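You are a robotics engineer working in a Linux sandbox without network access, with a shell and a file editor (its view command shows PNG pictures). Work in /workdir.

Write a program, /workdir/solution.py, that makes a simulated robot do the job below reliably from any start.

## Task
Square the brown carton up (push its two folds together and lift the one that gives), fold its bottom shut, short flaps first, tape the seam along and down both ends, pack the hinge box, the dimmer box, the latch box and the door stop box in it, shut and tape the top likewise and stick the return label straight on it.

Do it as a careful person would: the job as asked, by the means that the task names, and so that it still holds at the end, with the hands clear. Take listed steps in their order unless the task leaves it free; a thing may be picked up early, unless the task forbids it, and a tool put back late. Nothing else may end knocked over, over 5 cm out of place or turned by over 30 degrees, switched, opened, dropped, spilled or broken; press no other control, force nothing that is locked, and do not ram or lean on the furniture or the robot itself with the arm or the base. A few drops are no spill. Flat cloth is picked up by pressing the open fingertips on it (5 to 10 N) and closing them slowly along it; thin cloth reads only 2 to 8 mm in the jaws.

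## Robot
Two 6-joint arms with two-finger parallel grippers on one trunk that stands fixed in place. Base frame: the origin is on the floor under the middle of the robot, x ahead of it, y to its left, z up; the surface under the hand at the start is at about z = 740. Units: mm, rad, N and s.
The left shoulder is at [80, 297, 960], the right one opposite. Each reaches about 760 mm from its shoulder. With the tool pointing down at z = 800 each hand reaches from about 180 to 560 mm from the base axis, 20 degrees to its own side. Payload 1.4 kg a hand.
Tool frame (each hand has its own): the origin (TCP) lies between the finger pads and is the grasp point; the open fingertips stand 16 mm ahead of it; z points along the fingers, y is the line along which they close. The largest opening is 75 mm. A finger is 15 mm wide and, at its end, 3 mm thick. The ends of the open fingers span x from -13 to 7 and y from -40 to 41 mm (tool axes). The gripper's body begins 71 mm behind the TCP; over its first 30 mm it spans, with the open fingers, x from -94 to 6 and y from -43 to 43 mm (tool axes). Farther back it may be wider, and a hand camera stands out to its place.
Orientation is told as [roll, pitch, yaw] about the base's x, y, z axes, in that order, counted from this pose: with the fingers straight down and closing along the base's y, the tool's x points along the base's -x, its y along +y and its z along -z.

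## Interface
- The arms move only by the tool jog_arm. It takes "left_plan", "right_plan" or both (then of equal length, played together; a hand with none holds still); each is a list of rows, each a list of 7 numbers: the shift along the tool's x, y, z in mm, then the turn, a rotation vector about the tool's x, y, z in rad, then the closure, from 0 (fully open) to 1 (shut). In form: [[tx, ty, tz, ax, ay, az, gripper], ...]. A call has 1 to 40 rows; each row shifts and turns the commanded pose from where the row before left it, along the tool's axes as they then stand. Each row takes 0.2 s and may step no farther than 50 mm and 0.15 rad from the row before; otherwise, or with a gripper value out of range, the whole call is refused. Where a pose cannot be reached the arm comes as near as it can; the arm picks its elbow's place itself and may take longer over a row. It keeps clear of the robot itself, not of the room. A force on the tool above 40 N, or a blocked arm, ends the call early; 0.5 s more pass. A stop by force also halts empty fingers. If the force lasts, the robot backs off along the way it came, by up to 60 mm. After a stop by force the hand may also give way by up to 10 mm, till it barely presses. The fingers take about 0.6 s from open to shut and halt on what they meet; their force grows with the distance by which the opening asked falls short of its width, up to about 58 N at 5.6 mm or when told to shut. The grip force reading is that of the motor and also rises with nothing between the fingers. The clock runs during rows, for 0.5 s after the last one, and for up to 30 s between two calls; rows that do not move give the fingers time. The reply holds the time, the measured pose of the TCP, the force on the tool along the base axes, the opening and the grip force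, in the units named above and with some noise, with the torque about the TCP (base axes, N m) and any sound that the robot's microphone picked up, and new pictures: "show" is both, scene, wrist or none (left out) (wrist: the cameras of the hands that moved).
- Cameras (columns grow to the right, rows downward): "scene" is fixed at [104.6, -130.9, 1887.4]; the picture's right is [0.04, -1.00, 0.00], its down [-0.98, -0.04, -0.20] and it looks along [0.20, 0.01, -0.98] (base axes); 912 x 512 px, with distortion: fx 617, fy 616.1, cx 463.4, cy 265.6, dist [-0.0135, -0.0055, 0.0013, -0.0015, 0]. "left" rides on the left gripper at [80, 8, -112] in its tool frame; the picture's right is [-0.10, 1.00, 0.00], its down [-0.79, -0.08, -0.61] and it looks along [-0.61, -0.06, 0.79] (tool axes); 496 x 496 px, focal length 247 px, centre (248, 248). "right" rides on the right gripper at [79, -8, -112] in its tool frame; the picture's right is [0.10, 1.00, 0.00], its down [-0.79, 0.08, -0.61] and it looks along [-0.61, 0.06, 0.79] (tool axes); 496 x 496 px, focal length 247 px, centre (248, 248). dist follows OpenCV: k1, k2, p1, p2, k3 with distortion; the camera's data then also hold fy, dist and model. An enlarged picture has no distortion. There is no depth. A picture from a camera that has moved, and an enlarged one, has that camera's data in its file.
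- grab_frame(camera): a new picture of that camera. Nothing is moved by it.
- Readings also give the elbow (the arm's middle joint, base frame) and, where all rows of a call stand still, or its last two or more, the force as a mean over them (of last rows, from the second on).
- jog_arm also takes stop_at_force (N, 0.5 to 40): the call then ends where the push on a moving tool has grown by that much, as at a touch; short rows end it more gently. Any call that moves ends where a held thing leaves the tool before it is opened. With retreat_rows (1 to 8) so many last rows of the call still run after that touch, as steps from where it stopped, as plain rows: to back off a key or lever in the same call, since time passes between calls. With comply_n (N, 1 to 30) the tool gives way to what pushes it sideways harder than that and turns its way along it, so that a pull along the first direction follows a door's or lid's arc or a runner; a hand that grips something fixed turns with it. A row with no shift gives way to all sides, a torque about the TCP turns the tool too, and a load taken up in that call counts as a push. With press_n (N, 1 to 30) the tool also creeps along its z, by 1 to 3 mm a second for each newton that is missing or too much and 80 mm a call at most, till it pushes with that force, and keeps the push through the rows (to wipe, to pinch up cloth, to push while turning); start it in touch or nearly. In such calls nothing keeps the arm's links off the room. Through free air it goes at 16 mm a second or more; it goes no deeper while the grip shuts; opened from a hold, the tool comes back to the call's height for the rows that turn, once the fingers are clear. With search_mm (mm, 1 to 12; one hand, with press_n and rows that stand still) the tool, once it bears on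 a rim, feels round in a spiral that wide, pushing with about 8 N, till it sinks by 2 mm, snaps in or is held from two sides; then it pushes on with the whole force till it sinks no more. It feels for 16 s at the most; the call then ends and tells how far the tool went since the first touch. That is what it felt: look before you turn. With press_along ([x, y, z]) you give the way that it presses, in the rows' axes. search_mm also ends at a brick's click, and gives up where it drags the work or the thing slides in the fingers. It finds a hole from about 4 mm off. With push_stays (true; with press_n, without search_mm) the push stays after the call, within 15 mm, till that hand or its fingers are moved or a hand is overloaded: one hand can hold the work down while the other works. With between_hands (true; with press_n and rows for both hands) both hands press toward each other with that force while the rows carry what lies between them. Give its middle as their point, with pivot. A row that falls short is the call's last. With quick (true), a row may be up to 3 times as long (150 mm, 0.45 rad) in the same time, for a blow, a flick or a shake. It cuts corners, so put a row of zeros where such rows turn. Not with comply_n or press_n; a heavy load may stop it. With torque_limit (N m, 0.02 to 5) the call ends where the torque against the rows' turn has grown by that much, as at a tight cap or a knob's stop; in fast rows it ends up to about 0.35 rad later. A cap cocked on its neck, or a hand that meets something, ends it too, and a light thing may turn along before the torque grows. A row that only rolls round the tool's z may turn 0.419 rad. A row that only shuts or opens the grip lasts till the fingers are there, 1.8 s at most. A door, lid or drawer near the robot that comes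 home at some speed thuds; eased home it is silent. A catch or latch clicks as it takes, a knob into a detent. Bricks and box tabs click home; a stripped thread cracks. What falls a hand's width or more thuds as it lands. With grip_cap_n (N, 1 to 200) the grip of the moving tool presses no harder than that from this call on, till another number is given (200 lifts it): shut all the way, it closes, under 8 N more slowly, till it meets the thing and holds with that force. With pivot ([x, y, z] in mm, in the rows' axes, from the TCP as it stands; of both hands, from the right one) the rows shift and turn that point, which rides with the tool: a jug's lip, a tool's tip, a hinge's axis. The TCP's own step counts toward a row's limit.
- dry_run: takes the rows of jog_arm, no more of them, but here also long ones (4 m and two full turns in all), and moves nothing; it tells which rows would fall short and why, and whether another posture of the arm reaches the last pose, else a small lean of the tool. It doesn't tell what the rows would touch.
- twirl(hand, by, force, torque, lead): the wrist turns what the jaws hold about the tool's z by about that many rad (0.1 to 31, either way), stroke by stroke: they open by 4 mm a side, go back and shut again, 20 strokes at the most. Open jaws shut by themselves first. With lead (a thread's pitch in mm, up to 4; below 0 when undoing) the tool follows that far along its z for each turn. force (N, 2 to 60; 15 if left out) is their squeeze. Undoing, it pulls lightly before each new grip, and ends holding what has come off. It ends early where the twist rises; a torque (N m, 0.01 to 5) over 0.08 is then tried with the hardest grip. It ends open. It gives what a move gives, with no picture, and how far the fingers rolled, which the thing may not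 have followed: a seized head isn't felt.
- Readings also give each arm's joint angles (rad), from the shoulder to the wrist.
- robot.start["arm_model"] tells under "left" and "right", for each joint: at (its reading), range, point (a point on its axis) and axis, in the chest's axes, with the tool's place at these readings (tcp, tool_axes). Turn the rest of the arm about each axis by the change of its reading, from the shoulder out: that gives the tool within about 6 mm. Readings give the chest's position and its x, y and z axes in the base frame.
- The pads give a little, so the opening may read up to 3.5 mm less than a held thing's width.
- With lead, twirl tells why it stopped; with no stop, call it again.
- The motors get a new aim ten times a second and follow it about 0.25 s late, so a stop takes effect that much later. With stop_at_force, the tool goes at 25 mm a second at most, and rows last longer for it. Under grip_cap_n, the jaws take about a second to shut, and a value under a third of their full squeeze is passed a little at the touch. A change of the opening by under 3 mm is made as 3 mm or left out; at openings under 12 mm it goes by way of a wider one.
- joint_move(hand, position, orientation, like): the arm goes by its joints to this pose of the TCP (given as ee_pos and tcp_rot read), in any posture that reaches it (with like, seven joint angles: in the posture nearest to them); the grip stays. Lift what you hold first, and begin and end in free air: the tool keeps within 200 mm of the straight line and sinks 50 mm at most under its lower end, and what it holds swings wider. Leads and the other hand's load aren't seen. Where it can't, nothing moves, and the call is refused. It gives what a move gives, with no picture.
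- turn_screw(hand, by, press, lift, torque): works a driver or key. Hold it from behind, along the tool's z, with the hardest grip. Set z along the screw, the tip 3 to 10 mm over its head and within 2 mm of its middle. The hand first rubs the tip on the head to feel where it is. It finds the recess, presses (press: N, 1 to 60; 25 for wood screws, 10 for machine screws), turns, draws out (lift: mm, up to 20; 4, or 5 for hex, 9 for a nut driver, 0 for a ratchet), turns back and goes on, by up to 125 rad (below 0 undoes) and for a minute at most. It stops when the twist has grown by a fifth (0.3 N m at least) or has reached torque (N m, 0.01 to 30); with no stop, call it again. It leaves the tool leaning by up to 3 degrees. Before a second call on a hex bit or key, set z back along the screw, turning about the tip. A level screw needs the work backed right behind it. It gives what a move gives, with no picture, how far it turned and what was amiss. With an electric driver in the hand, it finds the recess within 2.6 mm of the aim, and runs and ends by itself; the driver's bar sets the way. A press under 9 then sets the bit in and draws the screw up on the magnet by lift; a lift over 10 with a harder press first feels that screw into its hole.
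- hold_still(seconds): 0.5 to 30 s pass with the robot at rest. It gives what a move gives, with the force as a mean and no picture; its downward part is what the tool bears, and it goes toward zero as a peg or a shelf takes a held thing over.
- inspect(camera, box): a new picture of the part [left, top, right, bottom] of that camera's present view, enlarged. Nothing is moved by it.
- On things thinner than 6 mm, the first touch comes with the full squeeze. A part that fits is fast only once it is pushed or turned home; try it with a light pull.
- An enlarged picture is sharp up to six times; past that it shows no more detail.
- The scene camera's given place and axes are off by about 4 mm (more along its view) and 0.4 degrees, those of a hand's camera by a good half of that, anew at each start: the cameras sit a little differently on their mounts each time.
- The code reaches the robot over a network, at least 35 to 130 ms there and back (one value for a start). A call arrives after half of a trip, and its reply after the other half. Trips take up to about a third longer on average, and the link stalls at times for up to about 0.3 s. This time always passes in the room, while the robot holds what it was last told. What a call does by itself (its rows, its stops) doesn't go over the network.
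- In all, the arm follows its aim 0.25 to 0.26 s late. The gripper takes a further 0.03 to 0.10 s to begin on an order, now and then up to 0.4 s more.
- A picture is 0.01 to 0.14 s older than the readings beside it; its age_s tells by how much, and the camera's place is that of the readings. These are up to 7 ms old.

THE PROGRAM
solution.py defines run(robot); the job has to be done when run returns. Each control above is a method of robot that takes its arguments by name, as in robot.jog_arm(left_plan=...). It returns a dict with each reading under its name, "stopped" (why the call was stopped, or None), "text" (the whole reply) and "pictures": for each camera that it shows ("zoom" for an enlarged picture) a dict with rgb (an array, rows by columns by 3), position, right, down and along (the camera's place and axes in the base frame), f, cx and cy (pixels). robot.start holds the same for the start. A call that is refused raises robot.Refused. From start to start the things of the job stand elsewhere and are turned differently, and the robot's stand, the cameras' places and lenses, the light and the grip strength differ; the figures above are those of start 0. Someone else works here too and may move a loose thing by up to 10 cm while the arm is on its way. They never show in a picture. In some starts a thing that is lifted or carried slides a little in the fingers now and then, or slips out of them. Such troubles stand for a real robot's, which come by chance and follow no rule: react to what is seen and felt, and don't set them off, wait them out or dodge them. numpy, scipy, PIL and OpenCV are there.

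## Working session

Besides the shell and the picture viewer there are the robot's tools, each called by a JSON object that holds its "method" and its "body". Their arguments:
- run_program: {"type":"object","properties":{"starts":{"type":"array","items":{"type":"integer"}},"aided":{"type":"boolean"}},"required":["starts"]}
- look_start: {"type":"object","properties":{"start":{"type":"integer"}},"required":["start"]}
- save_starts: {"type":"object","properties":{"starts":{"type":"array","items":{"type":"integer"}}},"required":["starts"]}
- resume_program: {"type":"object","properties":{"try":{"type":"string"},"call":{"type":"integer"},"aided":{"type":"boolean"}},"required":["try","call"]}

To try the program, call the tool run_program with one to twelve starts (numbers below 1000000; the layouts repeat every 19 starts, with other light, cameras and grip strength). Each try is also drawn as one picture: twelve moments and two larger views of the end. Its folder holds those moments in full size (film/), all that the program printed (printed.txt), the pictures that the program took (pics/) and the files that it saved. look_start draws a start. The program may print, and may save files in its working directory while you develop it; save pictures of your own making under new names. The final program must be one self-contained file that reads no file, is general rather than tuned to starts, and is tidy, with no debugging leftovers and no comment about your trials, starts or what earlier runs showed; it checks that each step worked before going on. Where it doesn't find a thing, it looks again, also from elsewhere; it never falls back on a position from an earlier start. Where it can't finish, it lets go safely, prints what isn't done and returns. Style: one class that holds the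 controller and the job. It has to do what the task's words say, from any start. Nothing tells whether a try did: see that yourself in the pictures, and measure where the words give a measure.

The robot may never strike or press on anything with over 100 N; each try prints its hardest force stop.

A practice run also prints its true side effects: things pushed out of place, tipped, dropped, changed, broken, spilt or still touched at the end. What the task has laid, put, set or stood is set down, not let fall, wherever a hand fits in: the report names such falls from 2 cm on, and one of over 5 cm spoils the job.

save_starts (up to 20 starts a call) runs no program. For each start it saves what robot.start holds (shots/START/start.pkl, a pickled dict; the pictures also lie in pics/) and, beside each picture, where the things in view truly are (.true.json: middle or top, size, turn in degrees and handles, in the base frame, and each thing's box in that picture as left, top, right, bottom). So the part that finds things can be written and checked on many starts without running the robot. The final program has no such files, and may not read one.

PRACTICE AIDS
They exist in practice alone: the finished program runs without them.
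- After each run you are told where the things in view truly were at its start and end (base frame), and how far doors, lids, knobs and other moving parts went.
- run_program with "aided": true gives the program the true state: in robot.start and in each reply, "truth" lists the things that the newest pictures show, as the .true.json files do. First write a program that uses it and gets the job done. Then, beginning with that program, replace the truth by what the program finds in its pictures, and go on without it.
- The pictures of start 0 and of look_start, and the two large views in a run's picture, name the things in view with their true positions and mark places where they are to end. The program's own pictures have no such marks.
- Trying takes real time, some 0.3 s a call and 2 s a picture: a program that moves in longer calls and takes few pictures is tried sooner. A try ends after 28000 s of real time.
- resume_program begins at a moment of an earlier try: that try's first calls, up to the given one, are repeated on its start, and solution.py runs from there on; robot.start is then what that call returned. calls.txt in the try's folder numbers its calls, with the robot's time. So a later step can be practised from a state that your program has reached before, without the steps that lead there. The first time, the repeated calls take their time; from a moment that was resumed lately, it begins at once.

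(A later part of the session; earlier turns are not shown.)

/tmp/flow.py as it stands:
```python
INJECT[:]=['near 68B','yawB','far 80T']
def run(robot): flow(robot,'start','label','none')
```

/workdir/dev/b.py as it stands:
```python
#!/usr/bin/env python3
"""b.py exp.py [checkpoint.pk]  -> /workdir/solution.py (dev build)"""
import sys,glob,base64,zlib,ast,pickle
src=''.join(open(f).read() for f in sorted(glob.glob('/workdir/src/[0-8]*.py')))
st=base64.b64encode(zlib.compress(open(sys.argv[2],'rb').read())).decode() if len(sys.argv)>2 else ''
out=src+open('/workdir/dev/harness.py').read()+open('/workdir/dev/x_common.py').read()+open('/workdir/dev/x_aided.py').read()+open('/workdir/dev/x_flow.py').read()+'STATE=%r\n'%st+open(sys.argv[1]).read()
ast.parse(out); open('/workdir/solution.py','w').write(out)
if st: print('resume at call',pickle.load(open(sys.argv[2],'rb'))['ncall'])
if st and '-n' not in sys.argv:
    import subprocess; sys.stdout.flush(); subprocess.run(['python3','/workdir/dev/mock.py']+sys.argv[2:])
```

```bash
cd /workdir && wc -l src/* && cat src/45_folding* && cat dev/f.sh && cat dev/clean.py
```

```text
   185 src/00_geometry.py
   183 src/05_space.py
   169 src/07_vision.py
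   204 src/10_motion.py
   148 src/12_planning.py
   131 src/20_calibration.py
   159 src/22_seeing.py
    96 src/25_handling.py
    56 src/28_layout.py
   127 src/30_squaring.py
    79 src/40_turning.py
   182 src/45_folding.py
   161 src/50_taping.py
   129 src/60_packing.py
   113 src/70_label.py
    75 src/80_job.py
     4 src/90_run.py
  2201 total

    # ---- flaps

    NEAR_STYLES = [(cant, y, lean) for cants in ((18, 25), (32,)) for y, lean in ((-5, 20), (-20, 15), (-35, 10), (-62, 0), (-35, 20), (-70, 10))
                   for cant in cants]

    @staticmethod
    def astride(hand, wall, lean, cant=0.0):
        """Tool axes that point down a wall and close across it, the wrist leaning toward the shoulder."""
        along = wall.R[:, 1] * np.sign(wall.R[:, 1] @ (wall.p - vec(60, 300 * SIDE[hand], 0)))
        return rot(wall.R[:, 1] * np.radians(cant)) @ pointing(heading(along), 90 - lean)

    def pinch(self, *hands):
        self.move(**{h: self.aim(h) for h in hands}, grip=1.0, rest=3, grip_cap_n=200)
        self.need(min(self.width(h) for h in hands) > 1.0, "a flap was missed")

    def let_go(self, hand, opening=40, rise=50):
        self.jaws(hand, opening, rest=1)
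        self.go(hand, [self.raised(hand, rise / 2), self.raised(hand, rise)], speed=100)

    def take_ends(self, spot, hands=HANDS):
        """Pinch the short flaps and set the carton square on a spot."""
        stages, grasps = [self.carton] + [self.carton.moved(self.carton.spot.toward(spot, t), 90) for t in np.linspace(0.125, 1, 8)], {}
        for hand in hands:
            def way(lean, k=HANDS.index(hand)):
                poses = [Pose(c.flap(k)(0, SIDE[hand] * 27, 74), self.astride(hand, c.wall(k)[0], lean)) for c in stages]
                return [poses[0] + (0, 0, 40)] + poses

            grasps[hand] = way(*self.choose(hand, way, product((20, 28, 36, 44, 12, 52)), self.blocks("carton", *self.packed()), 55,
                                            enough=6, least=-4, what="taking a short flap"))
        self.approach_carton(**{h: (grasps[h][0], 55) for h in hands})
        self.move(**{h: grasps[h][1] for h in hands}, speed=70)
        self.pinch(*hands)
        self.move(**{h: grasps[h][2:] for h in hands}, speed=60, spin=20, rest=1)
        self.put_carton(stages[-1])
        self.point = {h: vec(0, 0, 16) for h in HANDS}

    def tuck(self, hand, k):
        """Push a short flap in, far enough past shut to make up for its springing back. The other hand holds the carton."""
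        wall, other = self.carton.wall(k)[0], OTHER[hand]
        hold = self.aim(other).ahead(0)

        def pose(lean, angle):
            radius, opening = np.interp(angle, (100, 134), (60, 36)), min(4 + angle, 36)
            flap = self.carton.flap(k, 1, angle)
            point = flap(0, SIDE[hand] * 27, radius)
            goal = tip_at(point - wall.R[:, 0] * opening / 2, self.astride(hand, wall, lean))
            return goal.pushing(-flap.R[:, 0] * min(240, 15 * angle) / radius, point)

        lean, = self.choose(hand, lambda lean: [pose(lean, a) for a in (30, 85, 134)], product((10, 18, 26, 32)),
                            self.blocks("carton", *self.packed()) + self.carton.blocks()[6:8], 36, self.balls(other), enough=5, least=-8, what="a short flap")
        angles = [a for a in (5, 12, 20, 30, 42, 55, 70, 85, 100, 112, 122) if a > self.carton.upper[k]]
        if angles[0] > 30:
            self.travel(hand, pose(lean, angles[0]).ahead(0) + 50 * UP, 36)
        for angle in angles + ([127, 128] if self.packed() else [130, 134]):
            goal = pose(lean, angle)
            self.firm(**{hand: goal, other: hold.pushing(-goal.push[:3] * (1, 1, 0) - 5 * UP)}, free={other: UP},
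                      grip={hand: 1 - min(4 + angle, 36) / 75})
            self.note("push", angle)
            self.on_track(hand, within=24)
            self.carton.upper[k] = max(0, angle - 52)
        self.ease()
        self.move(**{hand: [pose(lean, 112), pose(lean, 85).ahead(0)], other: hold}, speed=90)
        self.let_go(hand, 36, 100)
        self.carton.upper[k] = 78

    def keel(self, cant):
        """The shut right fingers with their long back edge level on both short flaps."""
        R = self.carton.pose.R @ rz(90) @ rx(cant) @ pointing(0, 50, 180)
        return Pose(self.carton.pose(-22, 52, Carton.SHORT + 1) - R @ vec(-8, 0, 16), R)

    def on_side(self, k, y, R, angle, opening=0.0, push=0.0, slant=0.0):
        """The outer pad's end on a long flap, pushing down on it at a slant toward the seam."""
        side = 1 - 2 * (k % 2)
        point = self.carton.flap(k, 1, angle)(min(opening, 2), side * y, 66)
        outward = R[:, 1] * np.sign(side * R[:, 1] @ self.carton.pose.R[:, 0])
        force = self.carton.pose.R @ ry(side * slant) @ UP * -push
        return tip_at(point - outward * opening / 2, R).pushing(force, point)

    def on_far(self, lean, angle, tilt, *push):
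        return self.on_side(2, 94, self.carton.pose.R @ ry(-tilt) @ pointing(-90, 90 - lean), angle, *push)

    def on_near(self, cant, y, lean, angle, *push):
        return self.on_side(3, y, self.carton.pose.R @ ry(-cant) @ pointing(90, 90 - lean, 180), angle, *push)

    def fold_in(self):
        """Fold the short flaps in and the far flap half over them, and turn the carton onto the spot for taping.
        The hands stay on the long flaps."""
        upright = [hand for hand, angle in zip(HANDS, self.carton.upper) if angle < 30]
        if upright:
            self.take_ends(self.fold_spot, upright)
        if self.carton.upper[0] < 75:
            self.tuck("left", 0)
        around, far, near = self.blocks("carton", *self.packed()), self.on_far, self.on_near

        def turned(pose, t=1.0, spot=self.tape_spot):
            turn = self.carton.spot.toward(spot, t) @ self.carton.spot.inv()
            return Pose(turn(pose.p), turn.R @ pose.R, np.r_[turn.R @ pose.push[:3], turn.R @ pose.push[3:]])

        def turn_to(spot, *hands):
            self.move(**{h: [turned(self.aim(h), t, spot) for t in np.linspace(0.125, 1, 8)] for h in hands}, speed=50, spin=15, rest=1)
            self.put_carton(self.carton.moved(spot))

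        lean, = self.choose("left", lambda lean: [far(lean, -10, -10), far(lean, 42, 42), turned(far(lean, 42, 42))],
                            product((42, 36, 30, 24)), around, 20, enough=6, what="the far flap")
        bent = min(self.carton.upper[2], 42)
        self.travel("left", far(lean, bent, bent) + 45 * self.carton.flap(2, 1, bent).R[:, 2], 56)
        self.go("left", far(lean, bent, bent), speed=70)
        self.pinch("left")
        if not upright:
            self.go("left", [far(lean, angle, angle) for angle in np.linspace(bent, 0, 5)], speed=60, spin=25)
            turn_to(self.fold_spot, "left")
        carton = self.carton
        self.go("left", far(lean, -10, -10), speed=60)  # leant out, so that the short flap doesn't rub on it
        carton.upper[2] = 0
        if carton.upper[1] < 75:
            self.tuck("right", 1)
        keel = self.keel(*self.choose("right", lambda cant: [self.keel(cant) + up * UP for up in (100, 0)], product((0, -8, -14)),
                                      around + Carton(carton.spot, carton.height).blocks()[6:8], 0, enough=4, least=-8, what="the short flaps"))
        self.travel("right", keel + 100 * UP, 0)
        if carton.upper[3] > 5:  # the near flap is bent in already and must be swept out of the way
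            self.go("right", [keel + carton.pose.R @ vec(x, 0, z) for x, z in ((26, 100), (26, 28), (-30, 36), (-70, 55), (0, 55))], speed=60)
            carton.upper[3] = 0
        self.point["right"] = keel.inv()(carton.pose(-22, 0, Carton.SHORT))
        for up, force in ((15, 0), (2, 2), (0, 3), (0, 3)):
            self.firm(right=(keel + up * UP).pushing(-force * UP, keel(self.point["right"])), cap=5)
            self.note("keel")
        self.go("left", [far(lean, angle, angle, 0, 6, 8) for angle in range(0, 43, 6)], speed=60, spin=25)
        self.note("far")
        self.on_track("left")
        self.ease()
        self.go("right", [keel + 15 * UP, keel + 95 * UP])
        carton.upper[2], self.point["right"] = Carton.SET * 42, vec(0, 0, 16)
        option = self.choose("right", lambda *o: [near(25, *o[1:], 0).ahead(-40), near(*o, 0)] + [turned(near(*o, a, 60 - a / 4)) for a in (0, 35, 90)],
                             self.NEAR_STYLES, around, 40, self.balls("left", turned(far(lean, 90, -10)), 36), enough=7, least=-6,
                             what="the near flap")
        self.travel("right", near(25, *option[1:], 0).ahead(-40), 50)
        self.go("right", [near(*option, 0), near(*option, -option[0])], speed=70)
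        self.pinch("right")
        turn_to(self.tape_spot, *HANDS)
        self.note("turned")

    def press_shut(self):
        """Fold the flaps in and press the long ones down, the near one first. The left hand stays on both."""
        shut, far, near = self.carton.upper.min() > 85, self.on_far, self.on_near
        if not shut:
            self.fold_in()
        carton, around, hold = self.carton, self.blocks("carton", *self.packed()), self.aim("left")
        lean, = self.choose("left", lambda lean: [far(lean, 42, 42), far(lean, 90, -5)], product((42, 36, 30, 24)), around, 20, enough=6,
                            what="the far flap")
        pin = far(lean, 90, 0, 46).pushing(-18 * UP, carton.pose(0, 94, Carton.LONG))
        if shut:
            self.travel("left", pin.ahead(0) + 40 * UP, 46)
            return self.go("left", [pin.ahead(0), pin], speed=60)
        left = np.vstack([self.balls("left", far(lean, *stage), stage[2]) for stage in ((42, 42, 0), (90, 0, 46))])
        styles = sorted(self.NEAR_STYLES, key=lambda o: near(*o, -o[0]).off(self.aim("right"), 100))
        option = self.choose("right", lambda *o: [near(*o, a, 60 - a / 4) for a in (0, 35, 90)], styles, around, 40, left, enough=2, least=-8,
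                             what="the near flap")
        self.move(left=hold, right=near(*option, 0) + 6 * UP, grip={"right": 1 - 60 / 75}, speed=70, rest=1)
        for angle in (0, 8, 16, 26, 36, 46, 56, 68, 80, 90, 90):
            opening = 60 - angle / 4
            goal = near(*option, angle, opening, min(7, 2.5 + angle / 11), 90 - angle)
            self.firm(right=goal, left=hold.pushing(-goal.push[:3] * (0.8, 0.8, 0), carton.pose(85, 30, Carton.LONG)), grip={"right": 1 - opening / 75})
            self.note("near", angle)
            self.on_track("right", within=22)
            carton.upper[3] = Carton.SET * angle
        self.ease()
        self.move(left=hold, right=near(*option, 90, 0, 7), grip={"right": 1.0}, speed=60, rest=1)
        self.move(left=hold, right=near(*option, 90, 0, 13))
        hold = self.resting("right").pushing(-13 * UP, carton.pose(-21, option[1], Carton.LONG))
        for angle in (42, 46, 52, 60, 70, 80, 90, 90):
            opening = np.interp(angle, (42, 46, 60, 80), (0, 20, 36, 46))
            goal = far(lean, angle, np.interp(angle, (46, 80, 90), (42, 2, -3)), opening, 7, 0.6 * (90 - angle))
            self.firm(left=goal, right=hold.pushing(-goal.push[:3] * (0.7, 0.7, 0)), grip={"left": 1 - opening / 75}, free={"right": UP})
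            self.note("far", angle)
            self.on_track("left", within=22)
            carton.upper[2] = Carton.SET * angle
        self.ease()
        self.move(left=pin, right=hold.pushing(7 * UP))
        self.go("right", [hold.ahead(0), self.raised("right", 50)], speed=80)
        self.note("pin")
        carton.upper[:] = 90
#!/bin/bash
# f.sh run from to [verbose steps] [-n];  INJ="'near 56B','yawT'" injects faults
echo "INJECT[:]=[$INJ]
def run(robot): flow(robot,'$2','$3','${4:-all}')" > /tmp/flow.py
if [ $2 = start ]; then python3 /workdir/dev/b.py /tmp/flow.py; else
python3 /workdir/dev/b.py /tmp/flow.py /workdir/runs/$1*/ck_$2.pk $5 | grep -v '^# '; fi
import glob,re,ast
src=''.join(open(f).read() for f in sorted(glob.glob('/workdir/src/*.py')))
src=re.sub(r'(?m)^ *self\.note\(.*\)\n','',src); src=re.sub(r'\n{4,}','\n\n\n',src); ast.parse(src); assert 'note(' not in src
open('/workdir/solution.py','w').write(src); print(src.count('\n'),'lines')
```

```bash
cd /workdir && cat src/00_geometry* src/10_motion* src/80_job* src/90_run*
```

```text
import re
from contextlib import suppress
from itertools import product

import cv2
import numpy as np
from scipy import sparse
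from scipy.optimize import least_squares
from scipy.spatial.distance import cdist
from scipy.spatial.transform import Rotation

HANDS = ("left", "right")
SIDE = {"left": 1, "right": -1}
OTHER = {"left": "right", "right": "left"}
DOWN = np.diag([-1.0, 1.0, -1.0])
UP = np.array([0.0, 0.0, 1.0])
LIMITS = np.array([[-2.58309, 3.01942], [-1.53589, 2.05949], [0.03491, 3.05433],
                   [-1.53589, 1.53589], [0.03491, 3.10669], [-2.05949, 2.05949]])
STIFFNESS = np.array([80.0, 80.0, 80.0, 10.5, 10.5, 10.0])  # N m / rad
TABLE = 740.0
FORK = 40.0  # the right hand's opening astride the carton's fold
SHOULDER = np.array([60.0, 300.0, TABLE])  # where the left arm's first axis meets the table's plane


def vec(*v):
    return np.array(v[0] if len(v) == 1 else v, float)


def unit(v):
    v = np.asarray(v, float)
    return v / np.linalg.norm(v, axis=-1, keepdims=True)


def norm(v):
    return np.linalg.norm(v, axis=-1)


def rot(v):
    """Rotation matrix of a rotation vector."""
    return cv2.Rodrigues(np.asarray(v, float))[0]


def log(R):
    return Rotation.from_matrix(R).as_rotvec()


def rx(deg):
    return rot([np.radians(deg), 0, 0])


def ry(deg):
    return rot([0, np.radians(deg), 0])


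def rz(deg):
    return rot([0, 0, np.radians(deg)])


def sin(deg):
    return np.sin(np.radians(deg))


def cos(deg):
    return np.cos(np.radians(deg))


def heading(v):
    return np.degrees(np.arctan2(v[1], v[0]))


def wrap(deg, period=360.0):
    return (deg + period / 2) % period - period / 2


def ramp(value, low, high):
    return np.clip((value - low) / (high - low), 0, 1)


def axes(z, x=None, y=None):
    """Tool axes with z as given and x (or y) as near as can be to the one given."""
    z = unit(z)
    if x is None:
        x = np.cross(y, z)
    x = unit(vec(x) - z * np.dot(x, z))
    return np.column_stack([x, np.cross(z, x), z])


def pointing(bearing, dip, roll=0.0):
    """Tool axes with the fingers toward a bearing, dipped below the level and rolled (0: camera underneath)."""
    return rz(bearing) @ ry(dip - 90) @ DOWN @ rz(roll)


class Pose:
    """A rigid placement: origin p and axes R. As a hand's goal it may hold a push (force, and torque about p)."""

    def __init__(self, p=(0, 0, 0), R=np.eye(3), push=np.zeros(6)):
        self.p, self.R, self.push = vec(p), vec(R), push

    def __call__(self, *points):
        return vec(*points) @ self.R.T + self.p

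    def __matmul__(self, other):
        return Pose(self(other.p), self.R @ other.R)

    def __add__(self, shift):
        return Pose(self.p + vec(shift), self.R, self.push)

    def __sub__(self, shift):
        return self + -vec(shift)

    def inv(self):
        return Pose(-self.R.T @ self.p, self.R.T)

    def ahead(self, mm):
        return Pose(self(0, 0, mm), self.R)

    def pushing(self, force, point=None):
        lever = np.zeros(3) if point is None else (vec(point) - self.p) / 1000
        return Pose(self.p, self.R, self.push + np.r_[force, np.cross(lever, force)])

    def toward(self, other, t):
        return Pose(self.p + t * (other.p - self.p), self.R @ rot(t * log(self.R.T @ other.R)),
                    self.push + t * (other.push - self.push))

    def yaw(self):
        return heading(self.R[:, 0])

    def off(self, other, length):
        """How far a thing of some half length lies from another placement."""
        return max(norm(self(x, 0, 0) - other(x, 0, 0)) for x in (-length, length))


def tip_at(point, R):
    """The tool's pose with its fingertips at a point."""
    return Pose(point, R).ahead(-16)


def forward(hand, q):
    """The tool's pose at these joint angles."""
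    s = SIDE[hand]
    fore = q[1] + q[2] - np.pi / 2
    pitch = fore + q[3]
    r = 20 + 264 * np.sin(q[1]) + 245 * np.cos(fore) + 60 * np.sin(fore) + 74 * np.cos(pitch)
    z = 264 * np.cos(q[1]) - 245 * np.sin(fore) + 60 * np.cos(fore) - 74 * np.sin(pitch)
    base = rot([0, 0, -s * q[0]])
    R = base @ rot([0, pitch - np.pi / 2, 0]) @ rot([s * (q[4] - np.pi / 2), 0, 0]) @ DOWN @ rot([0, 0, -s * q[5]])
    return Pose(vec(60, 300 * s, 960) + base @ vec(r, 0, z) + R @ vec(44, 0, 166.25), R)


def inverse(hand, pose):
    """Joint angles for a tool pose, and the least room to a limit in degrees (below 0: out of reach)."""
    s = SIDE[hand]
    d = pose(-44, 0, -166.25) - vec(60, 300 * s, 960)
    azimuth = np.arctan2(d[1], d[0])
    local = rot([0, 0, -azimuth]) @ pose.R
    pitch = np.arctan2(-local[2, 2], local[0, 2])
    pitch += 2 * np.pi * (pitch < -2.0)
    lean = np.arcsin(np.clip(local[1, 2], -1, 1))
    u, v = np.hypot(d[0], d[1]) - 20 - 74 * np.cos(pitch), d[2] + 74 * np.sin(pitch)
    upper, fore, span = 264.0, np.hypot(245, 60), np.hypot(u, v)
    bend = np.arccos(np.clip((span ** 2 - upper ** 2 - fore ** 2) / (2 * upper * fore), -1, 1))
    shoulder = np.arctan2(u, v) - np.arctan2(fore * np.sin(bend), upper + fore * np.cos(bend))
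    elbow = bend + np.arctan2(60, 245)
    rest = (rot([0, pitch - np.pi / 2, 0]) @ rot([lean, 0, 0]) @ DOWN).T @ local
    q = vec(-s * azimuth, shoulder, elbow, pitch - shoulder - elbow + np.pi / 2, np.pi / 2 + s * lean,
            -s * np.arctan2(rest[1, 0], rest[0, 0]))
    room = np.degrees(np.minimum(q - LIMITS[:, 0], LIMITS[:, 1] - q)).min()
    return q, min(room, upper + fore - span)


def jacobian(hand, q):
    """Tool speed (m) and spin for each joint's speed."""
    a = forward(hand, q)
    columns = []
    for step in np.eye(6) * 1e-5:
        b = forward(hand, q + step)
        spin = b.R @ a.R.T
        columns.append(np.r_[(b.p - a.p) / 1000, spin[2, 1], spin[0, 2], spin[1, 0]] / 1e-5)
    return np.column_stack(columns)


class Failed(Exception):
    """A step of the job could not be done."""


class Job:
    """The controller of the two arms and the packing job."""

    def __init__(self, robot):
        self.robot = robot
        self.last = robot.start
        self.offset = {h: np.zeros(6) for h in HANDS}
        self.lens_error = {c: Pose() for c in HANDS + ("scene",)}
        self.scene = View("scene", robot.start["pictures"]["scene"])
        self.lens = {h: View(h, robot.start["pictures"][h]) for h in HANDS}
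        self.mount = {h: self.read(h).inv() @ self.lens[h].told for h in HANDS}
        self.sent = {h: self.read(h) for h in HANDS}
        self.goal = dict(self.sent)
        self.load = {h: None for h in HANDS}
        self.grip = {h: 0.0 for h in HANDS}
        self.held = {h: None for h in HANDS}
        self.carried = {h: None for h in HANDS}
        self.hold, self.adrift = {}, set()
        self.extra = {h: np.zeros(3) for h in HANDS}
        self.point = {h: vec(0, 0, 16) for h in HANDS}
        self.things, self.spots, self.shape, self.grey, self.homes = {}, {}, {}, {}, {}
        self.carton, self.guesses, self.seen_at = None, [], None

    def call(self, control, **arguments):
        try:
            return getattr(self.robot, control)(**arguments)
        except self.robot.Refused as refusal:
            raise Failed("the robot refused a call (%s)" % refusal)

    # ---- poses: "read" is what the motors tell, all others are corrected by the joint offsets

    def read(self, hand):
        return Pose(self.last[hand + "_ee_pos"], Rotation.from_euler("xyz", self.last[hand + "_tcp_rot"]).as_matrix() @ DOWN)

    def corrected(self, hand, pose):
        return forward(hand, inverse(hand, pose)[0] + self.offset[hand])

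    def at(self, hand):
        return self.corrected(hand, self.read(hand))

    def aim(self, hand):
        return self.goal[hand]

    def give(self, hand, pose):
        """How far the soft joints yield to the pose's push and to the weight in the hand."""
        push = pose.push
        if self.load[hand] is not None:
            weight, middle = self.load[hand]
            push = pose.pushing((0, 0, weight), pose(middle)).push
        return jacobian(hand, inverse(hand, pose)[0]).T @ push / STIFFNESS if push.any() else np.zeros(6)

    def spring(self, hand, point):
        """The arm's stiffness (N/mm, a matrix) at a point that rides with the tool."""
        pose = self.aim(hand).ahead(0)
        J = vec([pose.pushing(f, point).push for f in np.eye(3)]) @ jacobian(hand, inverse(hand, pose)[0])
        return np.linalg.inv(1000 * (J / STIFFNESS) @ J.T + 0.3 * np.eye(3))

    def room(self, hand, pose):
        """Least distance to a joint limit (degrees) or to the end of the reach (mm)."""
        q, room = inverse(hand, pose)
        q = q - self.offset[hand]
        return min(room + 3 * (room > 3), np.degrees(np.minimum(q - LIMITS[:, 0], LIMITS[:, 1] - q)).min())

    def force(self, hand):
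        return vec(self.last[hand + "_force"])

    def width(self, hand):
        return float(self.last[hand + "_grip_width"])

    # ---- motion

    def command(self, hand, pose):
        """What the motors must be told for the hand to come to a pose."""
        q = inverse(hand, pose)[0] - self.offset[hand] + self.give(hand, pose)
        return forward(hand, np.clip(q, LIMITS[:, 0] + 0.005, LIMITS[:, 1] - 0.005))

    def regain(self, hand):
        """After a stop, the pose that the rows count from is only roughly known. A move by the joints sets it anew."""
        goal = self.at(hand)
        pose = self.command(hand, goal)
        with suppress(Failed):
            self.last = self.call("joint_move", hand=hand, position=pose.p.tolist(), like=list(self.last[hand + "_joint angles"]),
                                  orientation=Rotation.from_matrix(pose.R @ DOWN).as_euler("xyz").tolist())
            self.sent[hand], self.goal[hand] = pose, goal
            self.adrift.discard(hand)

    def row(self, hand, pose, closure):
        """The row that leads from the pose last sent to this one."""
        self.goal[hand], self.grip[hand] = pose, closure
        step = self.sent[hand].inv() @ self.command(hand, pose)
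        shift, turn = step.p, log(step.R)
        scale = 1 / max(1.0, norm(shift) / 49.5, norm(turn) / 0.149)
        self.sent[hand] = self.sent[hand] @ Pose(shift * scale, rot(turn * scale))
        return [round(float(v), 6) for v in np.r_[shift * scale, turn * scale, closure]]

    def play(self, plans, **options):
        """Play lists of (pose, closure), one a row. Returns False if the motion was stopped or fell short."""
        count, first = max(len(plan) for plan in plans.values()), 0
        while first < count:
            rows, passed = {hand: [] for hand in plans}, {hand: [] for hand in plans}
            for (hand, plan), i in product(plans.items(), range(first, min(count, first + 40))):
                rows[hand].append(self.row(hand, *plan[min(i, len(plan) - 1)]))
                passed[hand].append((self.sent[hand], self.goal[hand]))
            before = {hand: self.read(hand) for hand in HANDS}
            self.last = self.call("jog_arm", **{hand + "_plan": rows[hand] for hand in plans}, **options)
            short = dict(re.findall(r"(left|right) hand out of reach[^:]*: row (\d+)", self.last["text"]))
            if not self.last["stopped"] and not short:
                first += 40
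                continue
            stopped, self.adrift = self.last["stopped"] or "", set(HANDS)
            pressing = {h: self.goal[h] for h in HANDS if h not in plans and self.goal[h].push.any()}
            for hand in HANDS:
                if stopped or hand in short:
                    self.sent[hand], self.goal[hand] = self.read(hand) if hand in plans else before[hand], self.at(hand)
                elif hand in plans:
                    self.sent[hand], self.goal[hand] = passed[hand][int(short[OTHER[hand]]) - 1]
            self.need(not stopped or "held thing left" in stopped, "a hand met too much resistance")
            if stopped and pressing:
                self.move(**pressing)
            slip = re.search(r"row (\d+).*held thing left", stopped)
            if not slip or any(self.held[hand] is not None for hand in plans):
                return False
            first += max(1, int(slip[1]))  # card that yields between the fingers is no lost load
        return True

    def move(self, left=None, right=None, speed=150.0, spin=35.0, grip=None, rest=0, joints=False, **options):
        """Move through poses on straight lines (or by the joints), at mm/s and degrees/s."""
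        ways = {h: w if isinstance(w, list) else [w] for h, w in (("left", left), ("right", right)) if w is not None}
        now = {h: self.aim(h) for h in ways}
        closure = {h: self.grip[h] if grip is None else grip.get(h, self.grip[h]) if isinstance(grip, dict) else grip for h in ways}
        plans = {h: [] for h in ways}
        for i in range(max(len(w) for w in ways.values())):
            goal = {h: w[min(i, len(w) - 1)] for h, w in ways.items()}
            seconds = 0.0
            for h in ways:
                probe = [self.between(h, now[h], goal[h], t, joints) for t in np.linspace(0, 1, 7 if joints else 2)]
                seconds = max(seconds, norm(goal[h].push[:3] - now[h].push[:3]) / 10)
                for a, b in zip(probe, probe[1:]):
                    part = max(norm(b.p - a.p) / speed, np.degrees(norm(log(a.R.T @ b.R))) / spin)
                    seconds = max(seconds, part * (len(probe) - 1))
            count = max(1, int(np.ceil(seconds / 0.2 - 0.05)))
            for h in ways:
                plans[h] += [(self.between(h, now[h], goal[h], k / count, joints), closure[h]) for k in range(1, count + 1)]
            now = goal
        return self.play({h: plan + plan[-1:] * rest for h, plan in plans.items()}, **options)

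    @staticmethod
    def between(hand, a, b, t, joints):
        if not joints:
            return a.toward(b, t)
        pose = forward(hand, (1 - t) * inverse(hand, a)[0] + t * inverse(hand, b)[0])
        return Pose(pose.p, pose.R, a.push + t * (b.push - a.push))

    def go(self, hand, way, **options):
        return self.move(**{hand: way}, **options)

    def jaws(self, hand, opening, rest=3, **options):
        """Set the opening in mm."""
        return self.go(hand, self.aim(hand), grip=float(np.clip(1 - opening / 75, 0, 1)), rest=rest, **options)

    def settle(self, within=0.8, tries=3, **goals):
        """Move to poses in free air, and take out what the joints' friction leaves over."""
        sent = dict(goals)
        self.move(**sent, speed=60, rest=1)
        for _ in range(tries):
            misses = {h: goals[h].p - self.at(h).p for h in goals}
            if max(norm(m) for m in misses.values()) < within:
                break
            sent = {h: sent[h] + 0.8 * np.clip(misses[h], -8, 8) for h in goals}
            self.move(**sent, speed=60, rest=1)
        return {h: sent[h].p - goals[h].p for h in goals}

    def firm(self, cap=7.0, free=None, **options):
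        """One short move in contact. What it falls short by adds to the push of the next, which makes the arms stiff.
        Along a hand's free direction the push stays as given."""
        goals = {h: options.pop(h) for h in HANDS if h in options}
        pushed = {h: g.pushing(self.extra[h], g(self.point[h])) for h, g in goals.items()}
        done = self.move(**pushed, **{"speed": 60, **options})
        for hand, goal in goals.items():
            point = goal(self.point[hand])
            keep = np.eye(3) - (np.outer(free[hand], free[hand]) if free and hand in free else 0)
            more = keep @ self.spring(hand, point) @ keep @ (point - self.at(hand)(self.point[hand]))
            extra = self.extra[hand] + 0.6 * more
            self.extra[hand] = extra * min(1.0, cap / (norm(extra) + 1e-6))
        return done

    def resting(self, hand):
        """The hand's goal, shifted sideways to where its fingertips have come to rest."""
        aim = self.aim(hand).ahead(0)
        return aim + (self.at(hand)(0, 0, 16) - aim(0, 0, 16)) * (1, 1, 0)

    def ease(self, *hands):
        for hand in hands or HANDS:
            self.extra[hand] = np.zeros(3)

    @staticmethod
    def need(condition, trouble):
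        if not condition:
            raise Failed(trouble)

    def on_track(self, *hands, within=18.0):
        for hand in hands:
            point = self.point[hand]
            self.need(norm(self.at(hand)(point) - self.aim(hand)(point)) < within, "the %s hand was held back" % hand)

    # ---- the job

    def get_ready(self):
        self.find_all(self.survey())
        self.plan_spots()
        self.make_room()

    def make_room(self):
        """Move boxes out of the carton's way."""
        def in_the_way():
            return [name for name in self.loose() if distance(self.things[name][0].balls(), self.zone) < 12]

        self.repeat(lambda: self.shift_box(in_the_way()[0]), lambda: not in_the_way(), "making room", ["left"], 10)

    def open_carton(self):
        self.repeat(lambda: self.break_open() if self.carton.square < 12 else self.bend_over(), lambda: self.see_carton().square > 68,
                    "squaring the carton up", tries=6)

    def set_upright(self, spot, height):
        self.repeat(lambda: self.stand_up(spot, height), lambda: self.see_carton().height, "standing the carton up")

    def bottom_up(self):
        self.rest = self.gun_rest()
        self.move_gun(self.rest, Gun.FOREHAND)
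        self.set_upright(Pose(self.fold_spot.p, self.carton.spot.R), Carton.ON_FLAPS)

    def close(self):
        self.repeat(self.seal, self.taped, "shutting and taping", tries=4)

    def turn_over(self):
        self.repeat(lambda: self.topple(self.pack_spots[0] @ Pose((35, 0, 0))), lambda: not self.see_carton().height, "laying the carton over")
        self.set_upright(self.pack_spots[0], Carton.ON_BOTTOM)

    def pack(self):
        self.repeat(self.pack_next, lambda: not self.loose(), "packing", ["left"], 20)
        self.repeat(lambda: self.turn_carton(self.pack_spots[0]), lambda: self.carton.spot.off(self.pack_spots[0], 100) < 45,
                    "turning the carton back", ["left"])

    def label(self):
        """Turn the carton so that the right hand can lay the label along the seam, and stick it on."""
        here, around = self.carton.spot, self.blocks("table", "trunk", "carton", *BOXES)
        spot, _ = self.best(self.spots_round(450, -25, 100, range(-45, 61, 15), range(-20, 81, 20)),
                            lambda spot, _: min(self.standing_room(here.toward(spot, t), around) for t in (0.3, 0.6, 1)), 16)
        self.repeat(lambda: self.swivel(spot), lambda: self.see_carton().spot.yaw() > 90, "turning the carton")
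        self.repeat(self.stick_label, self.labelled, "sticking the label on", tries=3)

    def put_gun_back(self):
        self.move_gun(self.homes["gun"], Gun.FOREHAND)
        self.watch("right", self.carton.pose.p)

    def stages(self):
        return [("finding the things", self.get_ready), ("squaring the carton up", self.open_carton), ("standing it bottom up", self.bottom_up),
                ("shutting and taping the bottom", self.close), ("turning it over", self.turn_over), ("packing the boxes", self.pack),
                ("shutting and taping the top", self.close), ("putting the tape gun back", self.put_gun_back),
                ("sticking the label on", self.label)]

    def run(self):
        """Do the job. If a stage can't be done, let go, put the gun back and tell what is left."""
        stages = self.stages()
        for n, (_, stage) in enumerate(stages):
            try:
                stage()
            except Failed as trouble:
                print("Stopped: %s. Not done: %s." % (trouble, "; ".join(what for what, _ in stages[n:])))
                return self.leave_off()
        print("The carton is packed, taped and labelled.")

    def leave_off(self):
        try:
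            self.back_off(*HANDS)
            if self.homes:
                self.put_gun_back()
        except Failed as trouble:
            print("While clearing up, %s." % trouble)


def run(robot):
    Job(robot).run()
```

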